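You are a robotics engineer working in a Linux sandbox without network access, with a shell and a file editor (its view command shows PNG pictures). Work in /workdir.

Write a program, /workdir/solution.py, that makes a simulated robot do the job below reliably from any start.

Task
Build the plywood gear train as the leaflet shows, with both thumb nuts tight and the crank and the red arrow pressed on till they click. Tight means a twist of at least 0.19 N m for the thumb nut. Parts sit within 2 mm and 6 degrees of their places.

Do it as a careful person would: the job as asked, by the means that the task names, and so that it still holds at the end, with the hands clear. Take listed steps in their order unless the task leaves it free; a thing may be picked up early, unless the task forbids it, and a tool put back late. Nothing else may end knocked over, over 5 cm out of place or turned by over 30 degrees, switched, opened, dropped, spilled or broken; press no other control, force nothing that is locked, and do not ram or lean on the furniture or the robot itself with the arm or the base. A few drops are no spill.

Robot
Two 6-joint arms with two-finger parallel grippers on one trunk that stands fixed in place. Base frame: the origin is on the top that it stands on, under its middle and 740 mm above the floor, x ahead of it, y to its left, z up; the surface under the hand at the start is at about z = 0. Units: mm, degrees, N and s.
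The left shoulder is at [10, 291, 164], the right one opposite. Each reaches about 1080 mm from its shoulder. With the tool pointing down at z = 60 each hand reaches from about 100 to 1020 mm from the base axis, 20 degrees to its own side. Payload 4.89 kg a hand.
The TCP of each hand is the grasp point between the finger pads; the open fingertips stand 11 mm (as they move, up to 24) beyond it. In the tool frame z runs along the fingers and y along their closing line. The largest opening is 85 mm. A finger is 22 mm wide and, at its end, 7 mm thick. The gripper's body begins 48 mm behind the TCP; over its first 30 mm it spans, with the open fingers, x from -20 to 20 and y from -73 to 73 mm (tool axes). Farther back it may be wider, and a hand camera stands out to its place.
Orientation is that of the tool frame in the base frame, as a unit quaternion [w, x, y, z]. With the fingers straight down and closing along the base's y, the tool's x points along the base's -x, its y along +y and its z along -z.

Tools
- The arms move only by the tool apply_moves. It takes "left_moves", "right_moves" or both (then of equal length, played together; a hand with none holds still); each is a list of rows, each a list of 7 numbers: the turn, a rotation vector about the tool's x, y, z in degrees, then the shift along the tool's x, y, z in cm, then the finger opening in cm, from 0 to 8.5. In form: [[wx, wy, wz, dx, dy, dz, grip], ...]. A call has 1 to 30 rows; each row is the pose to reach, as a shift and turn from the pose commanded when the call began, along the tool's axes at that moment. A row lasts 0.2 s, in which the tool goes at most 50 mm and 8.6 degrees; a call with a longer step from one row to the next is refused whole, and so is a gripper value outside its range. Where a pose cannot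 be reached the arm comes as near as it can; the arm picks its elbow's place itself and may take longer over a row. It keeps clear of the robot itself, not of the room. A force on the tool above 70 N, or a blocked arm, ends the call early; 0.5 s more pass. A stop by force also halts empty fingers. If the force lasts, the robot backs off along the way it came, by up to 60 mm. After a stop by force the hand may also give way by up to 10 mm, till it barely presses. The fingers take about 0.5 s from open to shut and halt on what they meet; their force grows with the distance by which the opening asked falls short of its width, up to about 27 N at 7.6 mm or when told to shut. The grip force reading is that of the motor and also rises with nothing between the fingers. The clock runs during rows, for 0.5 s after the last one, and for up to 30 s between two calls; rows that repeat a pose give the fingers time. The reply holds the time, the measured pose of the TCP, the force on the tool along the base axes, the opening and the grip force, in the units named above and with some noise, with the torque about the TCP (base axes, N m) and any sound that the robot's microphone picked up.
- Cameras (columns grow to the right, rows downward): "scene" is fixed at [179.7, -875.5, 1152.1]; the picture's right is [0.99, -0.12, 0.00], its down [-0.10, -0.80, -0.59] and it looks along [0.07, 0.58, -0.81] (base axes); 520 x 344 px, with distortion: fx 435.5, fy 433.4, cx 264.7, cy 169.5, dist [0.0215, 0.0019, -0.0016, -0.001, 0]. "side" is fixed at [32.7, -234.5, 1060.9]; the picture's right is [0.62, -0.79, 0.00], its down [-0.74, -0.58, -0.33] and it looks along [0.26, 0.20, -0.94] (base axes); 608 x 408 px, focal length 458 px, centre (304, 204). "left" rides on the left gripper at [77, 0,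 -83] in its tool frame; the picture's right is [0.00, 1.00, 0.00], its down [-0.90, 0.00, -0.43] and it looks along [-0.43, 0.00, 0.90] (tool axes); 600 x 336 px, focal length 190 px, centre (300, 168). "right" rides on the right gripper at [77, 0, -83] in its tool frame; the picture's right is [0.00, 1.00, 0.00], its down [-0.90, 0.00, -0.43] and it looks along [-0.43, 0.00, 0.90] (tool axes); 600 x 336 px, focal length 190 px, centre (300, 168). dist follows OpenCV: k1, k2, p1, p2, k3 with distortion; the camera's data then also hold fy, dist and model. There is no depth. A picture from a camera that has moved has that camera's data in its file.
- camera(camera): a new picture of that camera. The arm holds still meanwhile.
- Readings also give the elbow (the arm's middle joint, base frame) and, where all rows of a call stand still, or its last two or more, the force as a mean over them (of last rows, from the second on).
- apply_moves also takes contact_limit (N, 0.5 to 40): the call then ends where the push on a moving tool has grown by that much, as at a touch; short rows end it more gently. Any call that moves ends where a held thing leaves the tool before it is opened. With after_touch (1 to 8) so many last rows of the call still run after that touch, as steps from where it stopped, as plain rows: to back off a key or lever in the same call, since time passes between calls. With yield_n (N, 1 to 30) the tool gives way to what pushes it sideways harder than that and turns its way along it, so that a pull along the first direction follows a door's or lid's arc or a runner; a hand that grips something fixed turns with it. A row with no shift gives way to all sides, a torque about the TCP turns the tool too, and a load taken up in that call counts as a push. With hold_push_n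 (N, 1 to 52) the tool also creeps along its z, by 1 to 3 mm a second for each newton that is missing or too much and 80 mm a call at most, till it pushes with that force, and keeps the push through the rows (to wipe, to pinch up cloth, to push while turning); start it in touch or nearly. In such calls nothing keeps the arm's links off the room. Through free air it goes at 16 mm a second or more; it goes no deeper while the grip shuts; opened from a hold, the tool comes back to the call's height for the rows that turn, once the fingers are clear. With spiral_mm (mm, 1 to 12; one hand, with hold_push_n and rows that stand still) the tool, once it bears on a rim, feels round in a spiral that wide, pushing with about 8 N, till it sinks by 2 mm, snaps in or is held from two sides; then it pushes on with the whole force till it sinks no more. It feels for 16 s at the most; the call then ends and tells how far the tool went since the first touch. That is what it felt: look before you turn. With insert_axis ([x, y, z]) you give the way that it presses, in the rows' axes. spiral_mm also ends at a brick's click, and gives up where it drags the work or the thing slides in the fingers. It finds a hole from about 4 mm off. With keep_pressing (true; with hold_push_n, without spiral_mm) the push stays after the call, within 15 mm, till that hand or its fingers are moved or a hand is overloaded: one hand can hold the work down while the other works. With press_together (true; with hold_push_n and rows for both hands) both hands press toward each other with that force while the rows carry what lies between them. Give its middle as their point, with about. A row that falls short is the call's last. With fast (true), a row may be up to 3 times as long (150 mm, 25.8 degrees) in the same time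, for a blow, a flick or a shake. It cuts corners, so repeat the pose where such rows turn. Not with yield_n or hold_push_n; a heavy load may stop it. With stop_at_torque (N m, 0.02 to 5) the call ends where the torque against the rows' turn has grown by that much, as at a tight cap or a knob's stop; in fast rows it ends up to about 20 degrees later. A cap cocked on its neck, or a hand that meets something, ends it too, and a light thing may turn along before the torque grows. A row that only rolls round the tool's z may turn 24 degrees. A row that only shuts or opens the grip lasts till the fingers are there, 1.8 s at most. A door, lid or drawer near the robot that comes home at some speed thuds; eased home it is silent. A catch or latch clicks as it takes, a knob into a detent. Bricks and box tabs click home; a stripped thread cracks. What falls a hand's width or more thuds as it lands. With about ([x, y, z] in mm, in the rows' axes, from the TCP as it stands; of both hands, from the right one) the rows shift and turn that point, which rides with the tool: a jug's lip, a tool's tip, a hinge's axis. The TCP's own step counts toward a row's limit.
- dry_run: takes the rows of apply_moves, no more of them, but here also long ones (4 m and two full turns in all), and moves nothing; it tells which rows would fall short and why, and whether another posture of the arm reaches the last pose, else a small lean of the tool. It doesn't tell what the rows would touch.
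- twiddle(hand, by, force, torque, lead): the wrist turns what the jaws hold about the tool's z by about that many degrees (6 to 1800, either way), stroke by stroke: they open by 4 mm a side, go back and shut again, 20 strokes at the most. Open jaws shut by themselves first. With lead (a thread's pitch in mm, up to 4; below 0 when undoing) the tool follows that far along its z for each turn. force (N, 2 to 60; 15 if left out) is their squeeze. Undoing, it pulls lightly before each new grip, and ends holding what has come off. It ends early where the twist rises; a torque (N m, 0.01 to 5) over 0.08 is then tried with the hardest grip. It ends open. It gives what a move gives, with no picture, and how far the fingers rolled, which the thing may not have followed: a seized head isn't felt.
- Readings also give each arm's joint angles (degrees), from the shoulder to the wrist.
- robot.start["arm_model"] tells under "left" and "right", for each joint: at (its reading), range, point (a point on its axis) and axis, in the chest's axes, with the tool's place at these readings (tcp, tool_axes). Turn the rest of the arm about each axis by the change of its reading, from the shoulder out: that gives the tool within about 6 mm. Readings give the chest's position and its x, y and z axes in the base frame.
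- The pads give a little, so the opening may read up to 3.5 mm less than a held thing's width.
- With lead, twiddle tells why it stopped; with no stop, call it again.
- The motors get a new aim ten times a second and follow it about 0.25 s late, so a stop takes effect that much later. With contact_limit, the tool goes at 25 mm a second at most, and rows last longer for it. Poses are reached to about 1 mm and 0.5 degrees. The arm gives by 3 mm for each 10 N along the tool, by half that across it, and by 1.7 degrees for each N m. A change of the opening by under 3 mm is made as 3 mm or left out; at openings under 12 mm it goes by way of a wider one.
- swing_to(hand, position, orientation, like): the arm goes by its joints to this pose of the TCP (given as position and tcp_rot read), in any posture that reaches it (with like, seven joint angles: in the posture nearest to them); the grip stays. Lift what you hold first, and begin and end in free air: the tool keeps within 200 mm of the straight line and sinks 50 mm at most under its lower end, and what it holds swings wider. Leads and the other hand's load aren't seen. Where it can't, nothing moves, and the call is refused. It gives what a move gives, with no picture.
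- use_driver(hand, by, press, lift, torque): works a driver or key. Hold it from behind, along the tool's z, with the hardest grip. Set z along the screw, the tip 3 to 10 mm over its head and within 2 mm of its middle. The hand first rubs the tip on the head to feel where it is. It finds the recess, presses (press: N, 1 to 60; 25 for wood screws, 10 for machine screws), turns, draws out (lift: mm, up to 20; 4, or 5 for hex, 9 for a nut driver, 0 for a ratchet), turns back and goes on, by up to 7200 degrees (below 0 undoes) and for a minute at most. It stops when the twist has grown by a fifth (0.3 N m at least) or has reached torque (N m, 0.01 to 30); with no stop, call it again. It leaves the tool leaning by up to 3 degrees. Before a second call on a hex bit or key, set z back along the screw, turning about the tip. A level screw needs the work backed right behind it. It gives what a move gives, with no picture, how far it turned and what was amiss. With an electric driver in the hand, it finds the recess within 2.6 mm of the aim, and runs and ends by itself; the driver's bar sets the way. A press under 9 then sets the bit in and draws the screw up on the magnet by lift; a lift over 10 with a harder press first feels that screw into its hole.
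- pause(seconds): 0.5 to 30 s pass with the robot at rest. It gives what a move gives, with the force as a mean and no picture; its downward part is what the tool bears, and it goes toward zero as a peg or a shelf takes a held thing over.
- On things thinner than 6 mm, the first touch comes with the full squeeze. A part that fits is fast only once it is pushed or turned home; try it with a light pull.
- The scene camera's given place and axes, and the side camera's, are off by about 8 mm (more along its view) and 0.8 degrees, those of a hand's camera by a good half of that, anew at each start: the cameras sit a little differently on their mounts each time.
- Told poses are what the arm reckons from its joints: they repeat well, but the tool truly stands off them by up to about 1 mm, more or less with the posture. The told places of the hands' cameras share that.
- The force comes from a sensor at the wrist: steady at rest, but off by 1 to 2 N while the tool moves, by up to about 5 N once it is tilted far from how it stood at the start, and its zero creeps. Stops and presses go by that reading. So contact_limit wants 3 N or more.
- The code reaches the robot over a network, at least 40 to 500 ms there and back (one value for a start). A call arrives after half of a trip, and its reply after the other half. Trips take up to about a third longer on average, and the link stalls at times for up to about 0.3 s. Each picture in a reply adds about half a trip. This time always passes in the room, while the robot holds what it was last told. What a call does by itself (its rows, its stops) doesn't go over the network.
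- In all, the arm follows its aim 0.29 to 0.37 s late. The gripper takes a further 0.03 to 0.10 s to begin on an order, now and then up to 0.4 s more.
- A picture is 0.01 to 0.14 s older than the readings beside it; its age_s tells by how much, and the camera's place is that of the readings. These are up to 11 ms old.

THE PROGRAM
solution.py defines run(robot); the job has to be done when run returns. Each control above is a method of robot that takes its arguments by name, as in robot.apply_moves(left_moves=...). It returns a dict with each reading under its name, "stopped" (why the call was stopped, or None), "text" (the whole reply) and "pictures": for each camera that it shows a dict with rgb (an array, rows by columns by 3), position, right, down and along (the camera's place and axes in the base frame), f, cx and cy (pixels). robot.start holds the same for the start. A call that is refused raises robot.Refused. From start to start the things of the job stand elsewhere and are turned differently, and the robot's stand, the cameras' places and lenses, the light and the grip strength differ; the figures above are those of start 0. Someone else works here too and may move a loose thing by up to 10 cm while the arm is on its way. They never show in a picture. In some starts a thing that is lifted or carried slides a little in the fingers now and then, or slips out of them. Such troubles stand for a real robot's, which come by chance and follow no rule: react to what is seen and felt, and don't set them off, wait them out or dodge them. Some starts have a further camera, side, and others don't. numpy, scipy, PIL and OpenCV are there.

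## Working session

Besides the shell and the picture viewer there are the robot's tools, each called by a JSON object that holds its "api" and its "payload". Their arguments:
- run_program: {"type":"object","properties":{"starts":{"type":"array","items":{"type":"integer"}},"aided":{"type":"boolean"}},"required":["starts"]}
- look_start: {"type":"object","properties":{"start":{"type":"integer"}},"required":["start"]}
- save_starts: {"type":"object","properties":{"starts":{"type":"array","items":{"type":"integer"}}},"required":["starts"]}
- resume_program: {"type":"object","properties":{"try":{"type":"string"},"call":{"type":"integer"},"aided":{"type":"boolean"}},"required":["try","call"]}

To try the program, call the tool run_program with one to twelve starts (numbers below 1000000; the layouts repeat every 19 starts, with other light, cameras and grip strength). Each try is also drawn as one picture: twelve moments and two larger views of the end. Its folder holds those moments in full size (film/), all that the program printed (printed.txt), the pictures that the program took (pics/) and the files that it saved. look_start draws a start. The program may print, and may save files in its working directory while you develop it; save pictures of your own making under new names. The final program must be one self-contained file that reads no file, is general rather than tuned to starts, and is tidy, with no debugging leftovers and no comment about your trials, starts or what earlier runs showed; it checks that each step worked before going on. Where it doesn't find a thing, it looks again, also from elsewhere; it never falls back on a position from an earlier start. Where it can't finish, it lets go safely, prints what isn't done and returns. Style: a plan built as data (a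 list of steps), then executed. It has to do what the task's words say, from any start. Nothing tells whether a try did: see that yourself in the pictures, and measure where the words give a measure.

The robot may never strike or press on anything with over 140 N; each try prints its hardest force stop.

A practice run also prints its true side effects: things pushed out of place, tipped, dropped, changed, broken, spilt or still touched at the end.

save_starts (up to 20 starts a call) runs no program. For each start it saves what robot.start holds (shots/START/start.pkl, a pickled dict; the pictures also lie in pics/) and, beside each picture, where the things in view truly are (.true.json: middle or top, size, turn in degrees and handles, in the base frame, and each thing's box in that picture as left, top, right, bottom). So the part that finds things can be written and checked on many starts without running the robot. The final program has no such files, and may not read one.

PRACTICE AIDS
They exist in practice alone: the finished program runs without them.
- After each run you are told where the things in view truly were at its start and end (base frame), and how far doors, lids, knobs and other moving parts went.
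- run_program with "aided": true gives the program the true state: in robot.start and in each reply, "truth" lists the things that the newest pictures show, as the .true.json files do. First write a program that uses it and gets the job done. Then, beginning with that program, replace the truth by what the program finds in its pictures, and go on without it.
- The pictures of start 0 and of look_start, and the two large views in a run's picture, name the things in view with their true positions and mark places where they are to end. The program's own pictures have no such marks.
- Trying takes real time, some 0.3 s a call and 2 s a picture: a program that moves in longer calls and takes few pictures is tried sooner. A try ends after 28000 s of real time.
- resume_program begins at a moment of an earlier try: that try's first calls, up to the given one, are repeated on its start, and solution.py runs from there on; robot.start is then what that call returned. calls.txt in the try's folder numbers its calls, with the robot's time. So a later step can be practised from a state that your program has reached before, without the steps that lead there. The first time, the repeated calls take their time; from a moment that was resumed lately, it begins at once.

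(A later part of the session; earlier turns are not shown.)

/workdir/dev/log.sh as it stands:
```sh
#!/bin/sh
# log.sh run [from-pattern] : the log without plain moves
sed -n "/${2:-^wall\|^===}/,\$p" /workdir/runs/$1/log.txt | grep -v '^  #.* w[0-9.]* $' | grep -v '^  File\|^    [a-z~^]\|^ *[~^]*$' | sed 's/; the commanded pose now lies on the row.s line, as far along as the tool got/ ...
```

```bash
cd /workdir; pkill -f mem.log; pkill -f "free -m"; tail -12 /tmp/mem.log; grep -h TQ runs/017_*/log.txt | cut -c1-330; sh dev/log.sh 017_start57 '^=== step 0' 330 | head -30
```

```text
12:46:03
Mem:            3984         265        3792          13         101        3719
  RSS %CPU CMD
13996  0.4 /process_api --firecracker-init --addr 0.0.0.0:2024 --max-ws-buffer-size 32768 --block-lo
 4248  0.0 sh -c while true; do date +%T; free -m | sed -n 2p; ps -eo rss,pcpu,cmd --sort=-rss | hea
12:47:03
Mem:            3984         260        3802          13          91        3724
  RSS %CPU CMD
13996  0.4 /process_api --firecracker-init --addr 0.0.0.0:2024 --max-ws-buffer-size 32768 --block-lo
 4248  0.0 sh -c while true; do date +%T; free -m | sed -n 2p; ps -eo rss,pcpu,cmd --sort=-rss | hea
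TQ truth [('gear trai', [313.0, 49.0, 37.0], 76.0), ('thumb nut', [340.0, 158.0, 68.0], 134.0), ('thumb nut', [286.0, -59.0, 68.0], 31.0)]
TQ [{'name': 'thumb nut', 'centre': [340.0, 158.0, 68.0], 'size': [26.0, 26.0, 12.0], 'yaw': 134.0, 'tilt': 0, 'foot_top_z': [62.0, 74.0]}]
TQ [0.08, 0.31, 0.3, 0.28, 0.11, 0.18, 0.2, 0.04, 0.15, 0.03] 
TQ truth [('gear trai', [313.0, 49.0, 37.0], 76.0), ('thumb nut', [340.0, 158.0, 68.0], 133.0), ('thumb nut', [286.0, -59.0, 68.0], 31.0)]
TQ truth [('gear trai', [317.0, 94.0, 37.0], -91.0), ('thumb nut', [314.0, -18.0, 68.0], -46.0), ('thumb nut', [319.0, 206.0, 68.0], -162.0)]
TQ [{'name': 'thumb nut', 'centre': [314.0, -18.0, 68.0], 'size': [26.0, 26.0, 12.0], 'yaw': -46.0, 'tilt': 0, 'foot_top_z': [62.0, 74.0]}]
TQ [-0.12, 0.19, 0.04, 0.14, 0.06, 0.11, 0.1, 0.06, 0.06, 0.18] 
TQ truth [('gear trai', [316.0, 94.0, 37.0], -91.0), ('thumb nut', [314.0, -18.0, 68.0], -46.0), ('thumb nut', [319.0, 206.0, 68.0], -162.0)]
TQ truth [('gear trai', [319.0, -10.0, 37.0], -99.0), ('thumb nut', [302.0, -120.0, 68.0], 140.0), ('thumb nut', [336.0, 101.0, 68.0], 70.0)]
TQ [{'name': 'thumb nut', 'centre': [302.0, -120.0, 68.0], 'size': [26.0, 26.0, 12.0], 'yaw': 140.0, 'tilt': 0, 'foot_top_z': [62.0, 74.0]}]
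TQ [0.1, 0.17, 0.31, 0.29, 0.39, 0.43, 0.37, 0.29, 0.33, 0.32] 
TQ truth [('gear trai', [319.0, -10.0, 37.0], -99.0), ('thumb nut', [302.0, -120.0, 68.0], 137.0), ('thumb nut', [336.0, 101.0, 68.0], 70.0)]
=== step 0 the short spacer on the third axle call 74 clock 132.0
 spot 78 True short spacer c[319.84 415.46   4.49] yaw -144.9 tilt 0.0 ~err[-0.2  0.5 -0.5] yaw 49 tilt 0
 move left direct lean 0/0 worth 1.71 open 36 daring 0 goal [266.25 -35.21  20.27] tilt 0
   felt False miss [-0.  -0.2  0.5] 
   sups take [0.58, 0.5] 
 load 89 sup 0.48 d [-2.6  0.2  7.7] [-0.   1.2 -0.1] short spacer c[263.2  -34.54 103.73] yaw -175.4 tilt 1.4 ~err[-1.8  0.5 -5.3] yaw 12 tilt 2
 base sup 0.52 d [-0.01 -0.21] -0.04 err[ 0.2 -0.2 -0.4] yaw 170 tilt 0
  #90 206s  l15 contact=4 p[268.9 -36.1 108.5] F[-1.   0.3 -0.5] T[-0.05 -0.13  0.01] w0.0 stopped in row 14 (left hand): the held thing left the tool
TROUBLE #90 the short spacer slipped out of the fingers
the short spacer on the third axle: the short spacer slipped out of the fingers
 spot 96 False short spacer c[268.9 -36.1   4.5] yaw 0.0 tilt 0.0 ~err[-32.1 -19.1 -20.5] yaw -89 tilt 180
 spot 99 False short spacer c[268.9 -36.1   4.5] yaw 0.0 tilt 0.0 ~err[-32.1 -19.1 -20.5] yaw -89 tilt 180
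 spot 102 False short spacer c[268.9 -36.1   4.5] yaw 0.0 tilt 0.0 ~err[-32.1 -19.1 -20.5] yaw -89 tilt 180
 spot 105 False short spacer c[268.9 -36.1   4.5] yaw 0.0 tilt 0.0 ~err[-32.1 -19.1 -20.5] yaw -89 tilt 180
TROUBLE #105 the short spacer is no longer where it was
the short spacer on the third axle: the short spacer is no longer where it was
TROUBLE #182 no short spacer is to be seen
the short spacer on the third axle: no short spacer is to be seen
TROUBLE #259 no short spacer is to be seen
the short spacer on the third axle: no short spacer is to be seen
TROUBLE #336 no short spacer is to be seen
the short spacer on the third axle: no short spacer is to be seen
TROUBLE #413 no short spacer is to be seen
the short spacer on the third axle: no short spacer is to be seen
TROUBLE #490 no short spacer is to be seen
the short spacer on the third axle: no short spacer is to be seen
Stopped, because the short spacer on the third axle went wrong 7 times. Not done: the short spacer on the third axle; the tall spacer on the fourth axle; the drive pinion on the first axle; the double gear on the second axle; the double gear on the third axle; the output gear on the fourth axle; the pillar sleeve on the first po
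END clock 1002.1 cpu 264 MB 276
```

```bash
cd /workdir && sh dev/log.sh 017_start64 '^=== step 0' 330 | head -32
```

```text
=== step 0 the short spacer on the third axle call 74 clock 133.6
 spot 78 True short spacer c[128.86 297.3    4.5 ] yaw -41.7 tilt 180.0 ~err[-0.1  0.3 -0.5] yaw -76 tilt 0
 move left direct lean 30/30 worth 0.81 open 36 daring 0 goal [294.44 -18.64  31.09] tilt 180
   felt False miss [ 0.3 -0.5 -0.4] 
   sups take [0.53, 0.51] 
 load 88 sup 0.52 d [ 2.4  0.  -0. ] [-0.  -0.1  0.3] short spacer c[295.19 -20.58 111.52] yaw -84.7 tilt 179.9 ~err[-0.8  2.4 -1.5] yaw -102 tilt 0
 base sup 0.57 d [-0.43  0.09] -0.03 err[-0.1 -0.4  0. ] yaw -84 tilt 0
   felt False miss [ 0.1  0.4 -0.2] h 68.8
 load 91 sup 0.52 d [ 0.1 -0.1 -0. ] [-0.   0.2  0. ] short spacer c[294.21 -18.27  73.38] yaw -84.2 tilt 179.9 ~err[ 0.2  1.7 -1.6] yaw -101 tilt 0
 base sup 0.54 d [ 0.04 -0.27] 0.01 err[-0.  -0.7 -0.2] yaw -84 tilt 0
  #92 203s  l17 contact=8.0 p[294.1 -21.   91.3] F[ 0.7  0.2 -1.3] T[0.02 0.07 0.03] w18.9 stopped in row 5 (left hand): TOUCH
   felt True miss [ 0.1 -0.4 45. ] h 62.3
  #93 211s  l3 hold_pu=8 spiral_=4 insert_=[0.5  0.01 0.87] p[294.1 -18.9  48.9] F[ 0.4  0.4 -0.3] T[0.01 0.04 0.01] w18.9 the left tool went since the first touch: [-0.1, 1.8, -41.9] | stopped in row 3 (left hand): it sank and bears again, or is held from two sides
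   felt False miss [0.1 0.  2.6] h 19.9
 base sup 0.52 d [-0.02 -0.37] 0.04 err[-0.  -1.  -0.2] yaw -84 tilt 0
TROUBLE #97 the short spacer is not on its pin
the short spacer on the third axle: the short spacer is not on its pin
 spot 102 False short spacer c[294.25 -16.77  24.41] yaw -84.4 tilt 179.2 ~err[ 0.2  1.2 -2.6] yaw -104 tilt 0
 spot 105 False short spacer c[294.25 -16.77  24.41] yaw -84.4 tilt 179.2 ~err[ 0.2  1.2 -2.6] yaw -104 tilt 0
 spot 108 False short spacer c[294.25 -16.77  24.41] yaw -84.4 tilt 179.2 ~err[ 0.2  1.2 -2.6] yaw -104 tilt 0
 spot 111 False short spacer c[294.25 -16.77  24.41] yaw -84.4 tilt 179.2 ~err[ 0.2  1.2 -2.6] yaw -104 tilt 0
TROUBLE #111 the short spacer is no longer where it was
the short spacer on the third axle: the short spacer is no longer where it was
TROUBLE #188 no short spacer is to be seen
the short spacer on the third axle: no short spacer is to be seen
TROUBLE #265 no short spacer is to be seen
the short spacer on the third axle: no short spacer is to be seen
TROUBLE #342 no short spacer is to be seen
the short spacer on the third axle: no short spacer is to be seen
TROUBLE #419 no short spacer is to be seen
the short spacer on the third axle: no short spacer is to be seen
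TROUBLE #496 no short spacer is to be seen
```

```bash
cd /workdir && grep -h '^wall' runs/017_*/log.txt | cut -c1-260; sh dev/log.sh 017_start63 '^=== step 1' 260 | grep -v '^the ' | head -60
```

```text
wall 590.0 [('left', array([ 3.64, -0.77, -5.49]), array([-0.14, -0.14, -0.58])), ('right', array([ 2.36,  3.72, -5.91]), array([ 0.05, -0.3 ,  0.14]))]
wall 798.0 [('left', array([ 5.53, -1.69,  2.01]), array([-0.44, -0.49,  0.33])), ('right', array([ 0.42,  0.11, -0.67]), array([0.14, 0.07, 0.07]))]
wall 586.0 [('left', array([ 4.46,  0.36, -5.36]), array([0.04, 0.05, 0.17])), ('right', array([-0.7 ,  5.05,  4.86]), array([-0.35, -0.17,  0.4 ]))]
wall 642.0 [('left', array([ 1.3 , -4.96, -0.83]), array([-0.12, -0.11,  0.21])), ('right', array([-2.56, -4.22,  7.54]), array([-0.21,  0.44,  0.22]))]
wall 690.0 [('left', array([4.52, 1.41, 2.29]), array([-0.41, -0.09,  0.27])), ('right', array([ 1.24,  3.6 , -9.43]), array([-0.37, -0.11, -0.15]))]
wall 746.0 [('left', array([-3.32,  4.97,  1.9 ]), array([ 0.33, -0.07, -0.01])), ('right', array([-4.04,  0.95, -0.65]), array([-0.28,  0.06, -0.13]))]
wall 786.0 [('left', array([ -3.29,   5.54, -11.03]), array([ 0.37,  0.02, -0.51])), ('right', array([1.39, 3.45, 0.09]), array([-0.41, -0.41, -0.06]))]
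wall 654.0 [('left', array([-2.95,  1.2 , 10.35]), array([0.48, 0.13, 0.13])), ('right', array([-0.71, -2.37, -0.99]), array([ 0.35, -0.48,  0.3 ]))]
=== step 1 the tall spacer on the fourth axle call 96 clock 181.2
 spot 99 True tall spacer c[296.51 290.82  25.  ] yaw -158.7 tilt 0.0 ~err[0.5 0.8 0. ] yaw -154 tilt 0
 move left direct lean 0/0 worth 2.00 open 36 daring 0 goal [ 286.07 -114.14   21.99] tilt 0
   felt False miss [-0.  -0.1  0. ] 
TROUBLE #107 the fingers did not close on the tall spacer as they should
 spot 111 True tall spacer c[262.3  231.92  25.01] yaw 118.6 tilt 0.0 ~err[0.3 0.9 0. ] yaw -151 tilt 0
 spot 114 True tall spacer c[262.29 231.55  24.94] yaw 118.6 tilt 0.0 ~err[ 0.3  0.5 -0.1] yaw -151 tilt 0
 move left direct lean 0/0 worth 2.00 open 36 daring 0 goal [ 286.07 -114.14   21.99] tilt 0
   felt False miss [ 0.1 -0.1  0.1] 
   sups take [0.64, 0.63, 0.66, 0.65] 
 load 124 sup 0.45 d [-0.1  0.  -0. ] [ 0.   0.1 -0. ] tall spacer c[ 286.68 -114.13  116.55] yaw -35.9 tilt 0.2 ~err[ 0.7 -0.1 -0.4] yaw 54 tilt 0
 base sup 0.56 d [ 0.34 -0.39] -0.01 err[ 1.4 -0.4  0.1] yaw -81 tilt 0
   felt False miss [ 0.9  0.3 -0.5] h 65.1
 load 127 sup 0.47 d [ 0.1  0.  -0. ] [ 0.  0. -0.] tall spacer c[ 287.38 -114.28   74.19] yaw -35.9 tilt 0.2 ~err[ 0.4 -0.3  0.2] yaw 54 tilt 0
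 base sup 0.55 d [-0.09  0.3 ] -0.09 err[ 1.3 -0.1  0.1] yaw -81 tilt 0
  #128 243s  l16 contact=8.0 p[ 286.1 -114.1   48.9] F[-0.1  0.1  0.4] T[-0.06  0.    0.  ] w19.9 stopped in row 16 (left hand): TOUCH
   felt True miss [-0.1  0.1  4.6] h 21.9
 base sup 0.52 d [-0.14 -0.02] 0.05 err[ 1.2 -0.1  0.1] yaw -81 tilt 0
 onpin 131 0.6 tall spacer c[ 286.16 -114.25   31.4 ] yaw -35.8 tilt 0.0 ~err[ 1.2 -0.3  0.4] yaw 54 tilt 0
   sups find_on_pin [0.66, 0.66, 0.66, 0.22, 0.19] 
 done None local [-0.    0.04  0.5 ] spin 0.2 tall spacer c[ 286.16 -114.25   31.4 ] yaw -35.8 tilt 0.0 ~err[ 1.2 -0.3  0.4] yaw 54 tilt 0
=== step 2 the drive pinion on the first axle call 132 clock 246.9
 spot 135 True drive pinion c[361.97 421.92  11.61] yaw -30.6 tilt 101.4 ~err[ 1.  -0.1  0.6] yaw 1 tilt 101
 round 3 drive pinion c[361.52 421.82  11.41] yaw -178.9 tilt 100.9 ~err[ 0.5 -0.2  0.4] yaw 1 tilt 101
   sups walk_round [0.57] [0.38, 0.35, 0.32, 0.55, 0.35]
 move left interim lean 1/1 worth 2.22 open 30 daring 0 goal [425.62 371.37  18.32] tilt 101
   felt False miss [ 0.1 -0.1 -0.3] 
   sups take [0.47, 0.55] 
 load 155 sup 0.44 d [0.1 0.  0. ] [ 0.   0.  -0.2] drive pinion c[425.59 405.65 101.71] yaw -179.1 tilt 100.8 ~err[0.6 0.7 0.7] yaw 1 tilt 101
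  #156 295s  l30 contact=4 p[425.1 399.1  27.1] F[ 0.   0.  -0.2] T[0.03 0.01 0.01] w13.6 stopped in row 30 (left hand): TOUCH
   felt True miss [0.1 0.1 2.4] h -22.9
 spot 161 True drive pinion c[425.06 405.76  12.78] yaw -109.9 tilt 102.7 ~err[0.1 0.8 1.8] yaw 1 tilt 101
 round 3 drive pinion c[425.17 405.5   11.38] yaw -95.8 tilt 100.8 ~err[0.2 0.5 0.4] yaw 1 tilt 101
   sups walk_round [0.57] [0.53, 0.33, 0.41, 0.31, 0.31]
 move left interim lean 17/61 worth 0.86 open 30 daring 0 goal [439.83 396.44   8.75] tilt 30
TROUBLE #176 the drive pinion has moved
 spot 180 True drive pinion c[424.98 405.24  11.28] yaw -79.7 tilt 100.9 ~err[-0.   0.2  0.3] yaw 1 tilt 101
 round 3 drive pinion c[425.01 405.29  11.08] yaw -87.1 tilt 100.7 ~err[0.  0.3 0.1] yaw 1 tilt 101
   sups walk_round [0.56] [0.53, 0.34, 0.4, 0.33, 0.31]
 move left interim lean 19/61 worth 0.97 open 30 daring 0 goal [439.83 396.44   8.75] tilt 30
TROUBLE #195 the drive pinion has moved
 spot 199 True drive pinion c[425.03 406.59  18.95] yaw 1.6 tilt 111.5 ~err[0.  1.6 8. ] yaw 1 tilt 101
 round 3 drive pinion c[424.77 406.37  17.46] yaw 0.7 tilt 111.8 ~err[-0.2  1.4  6.5] yaw 1 tilt 101
   sups walk_round [0.23] [0.28, 0.16, 0.19, 0.2, 0.17]
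 move left interim lean 4/4 worth 2.23 open 30 daring 0 goal [452.31 388.71  29.44] tilt 112
TROUBLE #214 the drive pinion has moved
 spot 218 True drive pinion c[424.66 406.25  17.22] yaw 0.0 tilt 111.7 ~err[-0.3  1.2  6.2] yaw 1 tilt 101
 round 3 drive pinion c[424.54 406.22  16.35] yaw -0.0 tilt 111.2 ~err[-0.5  1.2  5.4] yaw 1 tilt 101
   sups walk_round [0.25] [0.3, 0.19, 0.2, 0.16, 0.18]
 move left interim lean 2/2 worth 2.27 open 30 daring 0 goal [452.45 388.7   28.67] tilt 111
TROUBLE #233 the drive pinion has moved
 spot 237 True drive pinion c[425.12 406.36  15.12] yaw -178.8 tilt 106.9 ~err[0.1 1.4 4.1] yaw 1 tilt 101
 round 3 drive pinion c[425.13 405.71  11.73] yaw -178.8 tilt 102.9 ~err[0.1 0.7 0.7] yaw 1 tilt 101
   sups walk_round [0.37] [0.47, 0.32, 0.34, 0.29, 0.29]
 move left interim lean 21/61 worth 0.97 open 30 daring 0 goal [439.83 396.44   8.75] tilt 30
TROUBLE #252 the drive pinion has moved
 spot 256 True drive pinion c[424.94 405.73  12.17] yaw -93.8 tilt 104.5 ~err[-0.1  0.7  1.2] yaw 1 tilt 101
 round 3 drive pinion c[425.02 405.52  11.04] yaw -94.3 tilt 100.8 ~err[0.  0.5 0. ] yaw 1 tilt 101
   sups walk_round [0.54] [0.51, 0.32, 0.39, 0.3, 0.29]
 move left interim lean 18/61 worth 1.00 open 30 daring 0 goal [439.83 396.44   8.75] tilt 30
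```

```bash
cd /workdir && sh dev/log.sh 017_start62 '^=== step 1' 250 | grep -v '^the ' | awk '/=== step 2/{p=1} /=== step 6/{p=0} !p' | head -90
```

```text
=== step 1 the tall spacer on the fourth axle call 96 clock 215.0
 spot 99 True tall spacer c[281.84 415.7   25.01] yaw 123.5 tilt 0.0 ~err[-0.2  0.7  0. ] yaw 93 tilt 0
 move left direct lean 10/10 worth 1.72 open 36 daring 0 goal [210.63 170.03  22.42] tilt 0
   felt False miss [-0.4  0.   0. ] 
   sups take [0.7, 0.66] 
 load 109 sup 0.56 d [-3.1  0.   4.2] [0.  6.1 0. ] tall spacer c[208.01 169.85 113.19] yaw -1.8 tilt 5.8 ~err[-3.  -0.2 -4.8] yaw -25 tilt 3
 base sup 0.51 d [-0.06 -0.24] 0.12 err[ 0.4 -0.2  0.2] yaw 178 tilt 0
   felt False miss [0.7 0.  0.1] h 65.8
 load 112 sup 0.52 d [ 0.  0. -0.] [ 0. -0.  0.] tall spacer c[211.07 169.82  74.75] yaw -1.9 tilt 0.2 ~err[-2.9  0.8 -5.3] yaw -25 tilt 3
 base sup 0.57 d [0.04 0.33] -0.04 err[0.5 0.1 0.3] yaw 178 tilt 0
  #113 251s  l16 contact=8.0 p[212.6 170.6  87.7] F[0.5 0.4 1.3] T[-0.08  0.    0.  ] w18.4 stopped in row 6 (left hand): TOUCH
   felt True miss [ 0.3  0.4 37.5] h 54.8
  #114 260s  l3 hold_pu=8 spiral_=4 insert_=[-0.06 -0.    1.  ] p[208.7 170.1  49.8] F[0.3 0.9 0.8] T[-0.12  0.01  0.  ] w18.4 the left tool went since the first touch: [-4.0, -0.5, -38.0] | stopped in row 3 (left hand): it sank and bears again, or i
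   felt False miss [ 0.  -0.1 -0.4] h 16.9
TROUBLE #115 the tall spacer meets nothing where its seat should be
 load 119 sup 0.35 d [-0.5 -0.1 -0. ] [-0.   0.1 -0. ] tall spacer c[282.62 414.95 114.25] yaw 123.3 tilt 0.3 ~err[ 1.6 -3.1 -4.8] yaw 100 tilt 2
  #120 277s  l30 contact=4 p[281.4 416.9  49.5] F[-0.3  0.   0.3] T[ 0.01 -0.04  0.01] w18.4 left hand out of reach, approached as far as the arm can: row 30 (row 30: the arm would meet the robot's body; short by 4.0 mm and 0.0 degrees)
   felt False miss [ 0.9 -0.3  3.5] h 16.7
 spot 125 True tall spacer c[281.7  418.58  25.01] yaw 123.3 tilt 0.0 ~err[-0.3 -0.4  0. ] yaw 100 tilt 0
 move left direct lean 10/10 worth 1.72 open 36 daring 0 goal [210.59 170.01  22.15] tilt 0
   felt False miss [ 0.7  0.4 -0.3] 
   sups take [0.73, 0.73] 
 load 135 sup 0.52 d [-2.8  0.1  4.3] [0.  1.7 0. ] tall spacer c[208.79 169.89 112.26] yaw -1.6 tilt 2.1 ~err[-2.2 -0.1 -4.7] yaw -25 tilt 0
 base sup 0.53 d [ 0.19 -0.35] -0.01 err[ 0.6 -0.2  0.2] yaw 178 tilt 0
   felt False miss [ 0.1 -0.6 -0. ] h 65.6
 load 138 sup 0.54 d [ 0. -0. -0.] [0. 0. 0.] tall spacer c[210.9  169.26  74.63] yaw -1.6 tilt 0.3 ~err[-2.1  0.3 -4.4] yaw -25 tilt 2
 base sup 0.50 d [-0.06 -0.06] 0.04 err[ 0.6 -0.3  0.4] yaw 178 tilt 0
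  #139 312s  l16 contact=8.0 p[210.3 169.1  87.7] F[0.4 0.4 0.8] T[-0.05  0.02 -0.02] w18.4 stopped in row 6 (left hand): TOUCH
   felt True miss [ 0.2 -0.4 37.8] h 55.1
  #140 321s  l3 hold_pu=8 spiral_=4 insert_=[-0.15  0.01  0.99] p[207.2 169.6  50. ] F[0.  0.9 1.6] T[-0.08  0.04 -0.02] w18.4 the left tool went since the first touch: [-3.0, 0.6, -37.8] | stopped in row 3 (left hand): it sank and bears again, or is
   felt False miss [0.  0.  0.1] h 17.4
TROUBLE #141 the tall spacer meets nothing where its seat should be
 load 145 sup 0.37 d [-0.3 -0.1 -0. ] [0.  0.  0.1] tall spacer c[280.89 418.7  115.11] yaw 123.1 tilt 0.1 ~err[ 0.9 -2.3 -4.9] yaw 100 tilt 1
   felt False miss [-0.   0.6  0.2] h 13.3
 spot 151 True tall spacer c[280.89 420.87  25.02] yaw 123.1 tilt 0.0 ~err[-0.1 -0.1  0. ] yaw 100 tilt 0
 move left direct lean 10/10 worth 1.72 open 36 daring 0 goal [210.72 169.58  22.2 ] tilt 0
   felt False miss [-0.5 -0.6 -0.4] 
   sups take [0.73, 0.71] 
 load 161 sup 0.46 d [-0.1  0.1  0. ] [-0. -0. -0.] tall spacer c[211.06 169.82 117.96] yaw -1.8 tilt 0.2 ~err[ 0.1 -0.2 -0. ] yaw -25 tilt 0
 base sup 0.53 d [-0.32  0.19] -0.01 err[ 0.3 -0.1  0.2] yaw 178 tilt 0
   felt False miss [0.7 0.  1. ] h 66.7
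 load 164 sup 0.48 d [-0.   0.1 -0. ] [-0. -0. -0.] tall spacer c[210.94 169.76  75.57] yaw -1.8 tilt 0.2 ~err[-0.1 -0.2  0.6] yaw -24 tilt 0
 base sup 0.54 d [ 0.03 -0.04] -0.02 err[ 0.3 -0.1  0.4] yaw 178 tilt 0
  #165 374s  l17 contact=8.0 p[206.7 170.3  85.6] F[0.4 0.8 0.1] T[-0.1   0.05 -0.02] w18.4 stopped in row 6 (left hand): TOUCH
   felt True miss [-0.2  0.2 40.5] h 57.8
  #166 383s  l3 hold_pu=8 spiral_=4 insert_=[-0.17 -0.01  0.99] p[206.4 171.   49.7] F[0.1 0.9 1.5] T[-0.11  0.04 -0.03] w18.4 the left tool went since the first touch: [-0.3, 0.7, -0.2] | stopped in row 3 (left hand): it sank and bears again, or is 
  #167 385s  l3 contact=8.0 p[206.4 171.   49.7] F[0.5 0.6 0.7] T[-0.1   0.04 -0.02] w18.4 stopped in row 3 (left hand): TOUCH
   felt True miss [0.  0.  4.6] h 21.9
 base sup 0.44 d [-0.2   0.87] -0.34 err[0.1 0.7 0.5] yaw 178 tilt 0
 onpin 170 1.2 tall spacer c[210.35 170.78  32.05] yaw -2.0 tilt 0.0 ~err[ 0.4 -0.2  1. ] yaw -25 tilt 0
   sups find_on_pin [0.6, 0.61, 0.61, 0.23, 0.2] 
 done None local [-0.1   0.22  0.71] spin 0.0 tall spacer c[210.35 170.78  32.05] yaw -2.0 tilt 0.0 ~err[ 0.4 -0.2  1. ] yaw -25 tilt 0
=== step 6 the pillar sleeve on the first post call 310 clock 709.1
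 spot 314 False pillar sleeve c[194.99 -55.49  18.11] yaw 70.5 tilt 180.0 ~err[-0.  -0.5  0.1] yaw 145 tilt 0
 spot 317 True pillar sleeve c[192.28 -53.96  18.88] yaw -143.8 tilt 9.8 ~err[-2.7  1.   0.9] yaw 145 tilt 0
 spot 320 True pillar sleeve c[193.27 -53.2   18.79] yaw -143.2 tilt 12.3 ~err[-1.7  1.8  0.8] yaw 145 tilt 0
 round 3 pillar sleeve c[192.89 -53.75  17.71] yaw -143.8 tilt 10.3 ~err[-2.1  1.3 -0.3] yaw 145 tilt 0
   sups walk_round [0.2] 
 move right direct lean 10/0 worth 2.26 open 34 daring 0 goal [384.3  163.54  20.4 ] tilt 0
TROUBLE #333 the pillar sleeve has moved
 spot 337 True pillar sleeve c[191.89 -55.24  19.03] yaw 2.0 tilt 10.2 ~err[-3.1 -0.2  1. ] yaw 145 tilt 0
 round 3 pillar sleeve c[192.57 -55.61  18.24] yaw 1.9 tilt 10.4 ~err[-2.4 -0.6  0.2] yaw 145 tilt 0
   sups walk_round [0.21] 
 move right direct lean 10/0 worth 2.26 open 34 daring 0 goal [384.3  163.54  20.4 ] tilt 0
TROUBLE #351 the pillar sleeve has moved
 spot 355 True pillar sleeve c[195.24 -55.24  18.  ] yaw 162.8 tilt 0.0 ~err[ 0.2 -0.2  0. ] yaw 145 tilt 0
 move right direct lean 0/0 worth 2.29 open 34 daring 0 goal [384.3  163.54  20.4 ] tilt 0
   felt False miss [ 0.1  0.5 -0.1] 
   sups take [0.49, 0.19, 0.55, 0.53] 
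 load 365 sup 0.31 d [-0.4  0.1  0. ] [-0.  -0.2 -0. ] pillar sleeve c[384.02 163.01 126.68] yaw -92.5 tilt 0.5 ~err[0.  0.  0.7] yaw -117 tilt 0
 base sup 0.54 d [ 0.05 -0.33] -0.03 err[-0.5  0.6  0.1] yaw 178 tilt 0
   felt False miss [-0.3 -0.4  0.5] h 81.6
 load 368 sup 0.36 d [0.1 0.1 0. ] [ 0.  -0.1  0. ] pillar sleeve c[384.   162.82  99.65] yaw -92.5 tilt 0.5 ~err[-0.  -0.2  0.7] yaw -117 tilt 0
 base sup 0.56 d [-0.19 -0.42] 0.11 err[-0.7  0.2  0.1] yaw 178 tilt 0
  #369 825s  r21 contact=8.0 p[384.1 163.1  55.2] F[-0.3 -0.8  0.4] T[ 0.15  0.03 -0.01] w16.8 stopped in row 21 (right hand): TOUCH
   felt True miss [ 0.2 -0.1  4.8] h 20.3
 base sup 0.31 d [0. 0.] 0.00 err[-0.7  0.2  0.1] yaw 178 tilt 0
 onpin 372 0.4 pillar sleeve c[384.2  162.81  38.37] yaw -92.0 tilt 0.0 ~err[-0.8 -0.2  0.4] yaw -116 tilt 0
   sups find_on_pin [0.47, 0.47, 0.33, 0.29, 0.25] 
 done None local [-0.06  0.14  0.2 ] spin 0.2 pillar sleeve c[384.2  162.81  38.37] yaw -92.0 tilt 0.0 ~err[-0.8 -0.2  0.4] yaw -116 tilt 0
=== step 7 the pillar sleeve on the second post call 373 clock 830.0
 spot 376 True pillar sleeve c[ 314.91 -140.77   33.99] yaw -62.9 tilt 0.0 ~err[-0.1  0.2 -0. ] yaw -168 tilt 0
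 move right interim lean 0/0 worth 2.33 open 34 daring 0 goal [ 365. -405.    0.] tilt 0
   felt False miss [ 0.3 -0.1 -0.3] 
   sups take [0.66, 0.63] 
 load 387 sup 0.65 d [-0.4  0.3 -0. ] [ 0.  -0.2  0. ] pillar sleeve c[ 364.36 -405.33  108.12] yaw -45.3 tilt 0.1 ~err[ 0.4 -0.3  0.1] yaw -158 tilt 0
  #388 870s  r30 contact=4 p[ 364.3 -405.4   30.8] F[ 0.4 -0.4  0.4] T[ 0.12  0.07 -0.01] w16.8 stopped in row 30 (right hand): TOUCH
   felt True miss [-0.5 -0.3  3.1] h 0.1
 spot 393 True pillar sleeve c[ 363.88 -405.51   18.01] yaw -45.3 tilt 0.0 ~err[-0.1 -0.5  0. ] yaw -158 tilt 0
 move right interim lean 0/0 worth 2.33 open 34 daring 0 goal [ 365. -405.    0.] tilt 0
```

```bash
cd /workdir && sh dev/log.sh 017_start72 '^=== step 9' 230 | grep -v '^the \|base sup\|  sups take\|felt False' | cut -c1-230 | head -100
```

```text
=== step 9 the thumb nut tight on the first post call 340 clock 659.4
 spot 343 True thumb nut c[317.46 -66.21  21.99] yaw 108.7 tilt 0.0 ~err[-0.5  0.8 -0. ] yaw 167 tilt 0
 round 3 thumb nut c[317.59 -66.32  22.24] yaw 110.9 tilt 0.0 ~err[-0.4  0.7  0.2] yaw 167 tilt 0
   sups walk_round [0.44, 0.22] 
 move right direct lean 0/0 worth 1.86 open 41 daring 0 goal [323.97 250.12  61.95] tilt 0
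 load 362 sup 0.4 d [ 0.6  0.  -0. ] [-0.  -0.5 -0.1] thumb nut c[324.44 249.5  113.93] yaw 98.3 tilt 0.6 ~err[-0.6 -0.5  0.9] yaw 155 tilt 0
 load 365 sup 0.38 d [-0.2  0.   0. ] [-0.   0.1  0. ] thumb nut c[324.21 250.65  87.18] yaw 98.3 tilt 0.0 ~err[ 0.2 -0.3  1.2] yaw 155 tilt 1
  #366 702s  r6 contact=8.0 p[324.4 248.2  94.7] F[ 0.6 -0.1  0.4] T[ 0.04  0.08 -0.02] w26.0 stopped in row 6 (right hand): TOUCH
   felt True miss [ 0.2 -0.   4.8] h 68.1
 onpin 369 5.5 thumb nut c[323.85 250.31  73.52] yaw 98.6 tilt 0.0 ~err[-0.2  0.3 -0.5] yaw 153 tilt 0
   sups find_on_pin [0.2, 0.33, 0.32, 0.29, 0.17] 
TROUBLE #371 the right hand has no room over the base
TROUBLE #372 the right hand has no room over the base
 onpin 377 6.0 thumb nut c[323.86 250.08  74.01] yaw 98.6 tilt 0.0 ~err[-0.1  0.1  0. ] yaw 153 tilt 0
   sups find_on_pin [0.56, 0.57, 0.57, 0.57, 0.55] 
  #379 788s twiddle l0 hand=left by=1440.0 torque=0.27 lead=1.0 p[322.  250.1  91.2] F[ 0.4 -0.4 -0.3] T[0.07 0.08 0.  ] w38.4 fingers rolled: 1080.0 | strokes: 7
  #380 850s twiddle l0 hand=left by=895.4 torque=0.27 lead=1.0 p[320.6 250.4  88.9] F[ 0.6  0.3 -0.5] T[-0.03  0.11  0.  ] w38.4 fingers rolled: 895.0 | strokes: 6
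  #381 900s twiddle l0 hand=left by=360.0 torque=0.27 lead=1.0 p[319.6 250.7  87.6] F[ 0.5 -0.3 -0.4] T[ 0.06  0.09 -0.01] w38.0 fingers rolled: 360.0 | strokes: 7
  #382 921s twiddle l0 hand=left by=360.0 torque=0.27 lead=0.05 p[319.5 250.7  87.4] F[ 0.3 -0.2  0.1] T[ 0.04  0.05 -0.02] w38.9 fingers rolled: 8.0 | strokes: 2 | stopped: the twist at the wrist rose to the torque asked for
 onpin 384 -0.1 thumb nut c[318.85 250.89  67.95] yaw 99.7 tilt 0.0 ~err[-0.2 -0.1 -0.1] yaw 142 tilt 0
   sups find_on_pin [0.55, 0.55, 0.52, 0.15, 0.09] 
 done None local [-0.01  0.08 -0.08] spin 0.2 thumb nut c[318.85 250.89  67.95] yaw 99.7 tilt 0.0 ~err[-0.2 -0.1 -0.1] yaw 142 tilt 0
=== step 10 the thumb nut tight on the second post call 385 clock 924.2
 spot 389 True thumb nut c[ 215.33 -164.3    10.29] yaw 96.8 tilt 45.3 ~err[ 0.3  0.7 -0.7] yaw 112 tilt 45
 round 3 thumb nut c[ 215.06 -164.48   11.21] yaw 95.0 tilt 44.5 ~err[0.1 0.5 0.2] yaw 112 tilt 45
   sups walk_round [0.34, 0.2] 
 move right interim lean 27/60 worth -0.17 open 41 daring 0 goal [ 425. -270.    0.] tilt 0
TROUBLE #405 the thumb nut has moved
 spot 409 True thumb nut c[ 215.19 -164.26   10.89] yaw 98.4 tilt 42.1 ~err[ 0.2  0.7 -0.1] yaw 112 tilt 45
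 round 3 thumb nut c[ 215.14 -164.48   11.28] yaw 96.0 tilt 44.6 ~err[0.1 0.5 0.3] yaw 112 tilt 45
   sups walk_round [0.39, 0.26] 
 move right direct lean 28/20 worth 0.83 open 33 daring 0 goal [297.06  28.14  62.02] tilt 0
 load 428 sup 0.36 d [-0.5  0.4  0.6] [-0.   4.8  0.1] thumb nut c[297.51  28.34 112.59] yaw -20.5 tilt 4.9 ~err[ 0.5  0.3 -1.4] yaw 0 tilt 4
 load 431 sup 0.35 d [-0.3 -0.1 -0. ] [-0.   0.1 -0.2] thumb nut c[297.67  29.23  86.13] yaw -20.4 tilt 0.1 ~err[-0.3  0.2 -0.9] yaw 0 tilt 3
  #432 1027s  r6 contact=8.0 p[296.6  21.3  96.4] F[ 0.4 -0.5  0.1] T[0.18 0.03 0.01] w25.3 stopped in row 6 (right hand): TOUCH
   felt True miss [0.4 0.5 3.2] h 66.5
 onpin 435 5.8 thumb nut c[297.58  28.68  73.76] yaw -20.4 tilt 0.0 ~err[ 0.6  0.7 -0.2] yaw 11 tilt 0
   sups find_on_pin [0.33, 0.33, 0.34, 0.31, 0.19] 
 onpin 441 6.4 thumb nut c[297.67  28.52  74.41] yaw -20.5 tilt 0.0 ~err[0.7 0.5 0.4] yaw 11 tilt 0
   sups find_on_pin [0.39, 0.42, 0.42, 0.42, 0.16] 
  #443 1114s twiddle r0 hand=right by=1440.0 torque=0.27 lead=1.0 p[296.4  29.3  92.4] F[ 0.2 -1.3  0.3] T[ 0.17  0.02 -0.02] w38.4 fingers rolled: 1210.0 | strokes: 7
  #444 1177s twiddle r0 hand=right by=1271.22 torque=0.27 lead=1.0 p[295.3  27.7  88.9] F[ 0.8 -0.7  0.4] T[0.08 0.1  0.  ] w38.4 fingers rolled: 900.0 | strokes: 6
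  #445 1200s twiddle r0 hand=right by=360.0 torque=0.27 lead=1.0 p[295.3  28.   88.4] F[ 0.7 -0.5 -0.2] T[0.07 0.12 0.04] w38.4 fingers rolled: 38.0 | strokes: 2 | stopped: the twist at the wrist rose to the torque asked for
 onpin 447 -0.2 thumb nut c[295.43  27.82  67.83] yaw -21.1 tilt 0.0 ~err[ 0.4 -0.2 -0.2] yaw 1 tilt 0
   sups find_on_pin [0.4, 0.39, 0.14, 0.16, 0.12] 
 done None local [ 0.06  0.18 -0.18] spin -0.1 thumb nut c[295.43  27.82  67.83] yaw -21.1 tilt 0.0 ~err[ 0.4 -0.2 -0.2] yaw 1 tilt 0
=== step 11 the arrow pressed on the output gear call 448 clock 1203.0
 shaft 459 output gear c[300.01  75.7   64.85] yaw 84.0 tilt 0.0 ~err[ 0.  -0.3 -0.2] yaw -96 tilt 0
   sups   [0.33, 0.22, 0.2, 0.21, 0.25, 0.24, 0.2, 0.21, 0.23]
 spot 464 True arrow c[431.86 -99.19   5.99] yaw 45.7 tilt 0.0 ~err[-0.1  0.8 -0. ] yaw 46 tilt 0
 move right direct lean 10/10 worth 1.17 open 38 daring 0 goal [300.12  75.68  79.85] tilt 0
 load 475 sup 0.49 d [-1.2  0.1  2.4] [-0.1  5.3  0.5] arrow c[288.05  76.06 111.39] yaw -96.6 tilt 5.3 ~err[-2.  -1.9 -1.6] yaw -102 tilt 5
 load 478 sup 0.5 d [ 0.1  0.  -0. ] [-0.  -0.1  0.3] arrow c[289.67  76.74 104.33] yaw -96.6 tilt 0.1 ~err[-1.3 -2.3 -1.7] yaw -101 tilt 0
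  #479 1272s  r7 contact=8.0 p[306.2  80.5 118.8] F[ 0.9 -0.8  2.1] T[ 0.11  0.1  -0.04] w22.1 stopped in row 6 (right hand): TOUCH
   felt True miss [ 0.2  0.2 12.5] h 89.0
  #480 1283s  r3 hold_pu=8 spiral_=4 insert_=[0.26 0.01 0.97] p[303.   79.1 108.4] F[ 1.9 -1.   3.3] T[ 0.15  0.1  -0.03] w21.6 the right tool went since the first touch: [-3.4, -1.7, -10.2] | stopped in row 3 (right hand): it san
 onpin 484 0.9 arrow c[289.41  77.17  86.7 ] yaw -99.9 tilt 0.0 ~err[-0.6 -0.8 -0.3] yaw -102 tilt 0
   sups find_on_pin [0.42, 0.42, 0.11, 0.08, 0.07] 
  #488 1296s  r15 contact=6.0 p[300.9  76.  117.3] F[ 0.2 -1.1  1.7] T[0.11 0.06 0.02] w0.0 stopped in row 15 (right hand): TOUCH
   felt True miss [0.1 0.4 3.6] 
  #489 1299s  r8 hold_pu=14 p[300.9  75.9 116.1] F[-0.3 -1.4 13. ] T[0.09 0.09 0.02] w0.0 heard: snap
 done None local [-0.42 -0.49  0.89] spin -4.2 arrow c[289.41  77.17  86.7 ] yaw -99.9 tilt 0.0 ~err[-0.6 -0.8 -0.3] yaw -102 tilt 0
=== step 12 the crank pressed on the drive pinion call 490 clock 1300.4
 shaft 501 drive pinion c[313.51 202.4   56.24] yaw -78.5 tilt 0.0 ~err[-0.5 -0.6  0.2] yaw 102 tilt 0
   sups   [0.31, 0.17, 0.19, 0.2, 0.18]
 spot 505 True crank c[ 318.41 -203.51   26.77] yaw -58.3 tilt 0.0 ~err[ 0.4  0.5 -0.2] yaw -58 tilt 0
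 move right direct lean 0/0 worth 1.49 open 38 daring 0 goal [313.54 202.49  79.83] tilt 0
 load 515 sup 0.37 d [0.4 0.2 0. ] [ 0.   0.1 -0.4] crank c[301.13 200.35 118.25] yaw -77.9 tilt 0.2 ~err[0.1 0.4 0.3] yaw -78 tilt 0
 load 518 sup 0.35 d [ 0.1 -0.   0. ] [ 0.  -0.1 -0. ] crank c[301.72 200.66 108.25] yaw -78.4 tilt 0.1 ~err[-0.3  0.7  0.3] yaw -78 tilt 0
  #519 1356s  r7 contact=8.0 p[313.6 203.3 108.4] F[ 0.5 -0.8  1.2] T[0.11 0.03 0.02] w21.6 stopped in row 7 (right hand): TOUCH
   felt True miss [-0.3  0.4  5.2] h 81.7
TROUBLE #523 the crank is not on its pin
 shaft 534 drive pinion c[313.25 202.66  56.18] yaw -93.0 tilt 0.0 ~err[-0.8 -0.3  0.2] yaw 87 tilt 0
   sups   [0.0, 0.0, 0.0, 0.0, 0.0]
 spot 537 True crank c[335.21 314.7   23.41] yaw -109.6 tilt 60.3 ~err[ 34.2 111.7 -68.6] yaw -93 tilt 4
 spot 540 False crank c[335.21 314.7   23.41] yaw -109.6 tilt 60.3 ~err[ 34.2 111.7 -68.6] yaw -93 tilt 4
 spot 543 False crank c[335.21 314.7   23.41] yaw -109.6 tilt 60.3 ~err[ 34.2 111.7 -68.6] yaw -93 tilt 4
 spot 547 False crank c[335.21 314.7   23.41] yaw -109.6 tilt 60.3 ~err[ 34.2 111.7 -68.6] yaw -93 tilt 4
 spot 550 False crank c[335.21 314.7   23.41] yaw -109.6 tilt 60.3 ~err[ 34.2 111.7 -68.6] yaw -93 tilt 4
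TROUBLE #550 the crank is no longer where it was
 shaft 559 drive pinion c[313.53 202.52  56.2 ] yaw -93.8 tilt 0.0 ~err[-0.5 -0.5  0.2] yaw 87 tilt 0
   sups   [0.14, 0.08, 0.1, 0.09, 0.08]
 stock [('base', [307.0, 139.0, 37.0]), ('leaflet', [595.0, 127.0, 131.0]), ('gear board', [320.0, 440.0, 8.0]), ('bridge board', [315.0, -159.0, 14.0])]
 stock [('base', [307.0, 139.0, 37.0]), ('leaflet', [595.0, 127.0, 131.0]), ('bridge board', [320.0, 450.0, 14.0]), ('gear board', [315.0, -149.0, 8.0])]
TROUBLE #634 no crank is to be seen
 shaft 645 drive pinion c[313.55 202.62  56.28] yaw -93.3 tilt 0.0 ~err[-0.5 -0.4  0.3] yaw 87 tilt 0
   sups   [0.1, 0.07, 0.08, 0.08, 0.07]
 stock [('base', [307.0, 139.0, 37.0]), ('leaflet', [595.0, 127.0, 131.0]), ('gear board', [320.0, 440.0, 8.0]), ('bridge board', [315.0, -159.0, 14.0])]
 stock [('base', [307.0, 139.0, 37.0]), ('leaflet', [595.0, 127.0, 131.0]), ('gear board', [320.0, 440.0, 8.0]), ('bridge board', [315.0, -159.0, 14.0])]
TROUBLE #720 no crank is to be seen
 shaft 731 drive pinion c[313.68 202.53  56.24] yaw -93.3 tilt 0.0 ~err[-0.3 -0.5  0.2] yaw 87 tilt 0
   sups   [0.11, 0.07, 0.08, 0.07, 0.07]
 stock [('base', [307.0, 139.0, 37.0]), ('leaflet', [595.0, 127.0, 131.0]), ('gear board', [320.0, 440.0, 8.0]), ('bridge board', [315.0, -159.0, 14.0])]
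 stock [('base', [307.0, 139.0, 37.0]), ('leaflet', [595.0, 127.0, 131.0]), ('bridge board', [319.0, 450.0, 14.0]), ('gear board', [315.0, -149.0, 8.0])]
TROUBLE #806 no crank is to be seen
 shaft 817 drive pinion c[313.55 202.5   56.27] yaw -93.3 tilt 0.0 ~err[-0.4 -0.5  0.3] yaw 87 tilt 0
   sups   [0.1, 0.07, 0.08, 0.07, 0.07]
 stock [('base', [307.0, 139.0, 37.0]), ('leaflet', [595.0, 127.0, 131.0]), ('gear board', [320.0, 440.0, 8.0]), ('bridge board', [315.0, -159.0, 14.0])]
 stock [('base', [307.0, 139.0, 37.0]), ('leaflet', [595.0, 127.0, 131.0]), ('gear board', [320.0, 440.0, 8.0]), ('bridge board', [315.0, -159.0, 14.0])]
TROUBLE #892 no crank is to be seen
```

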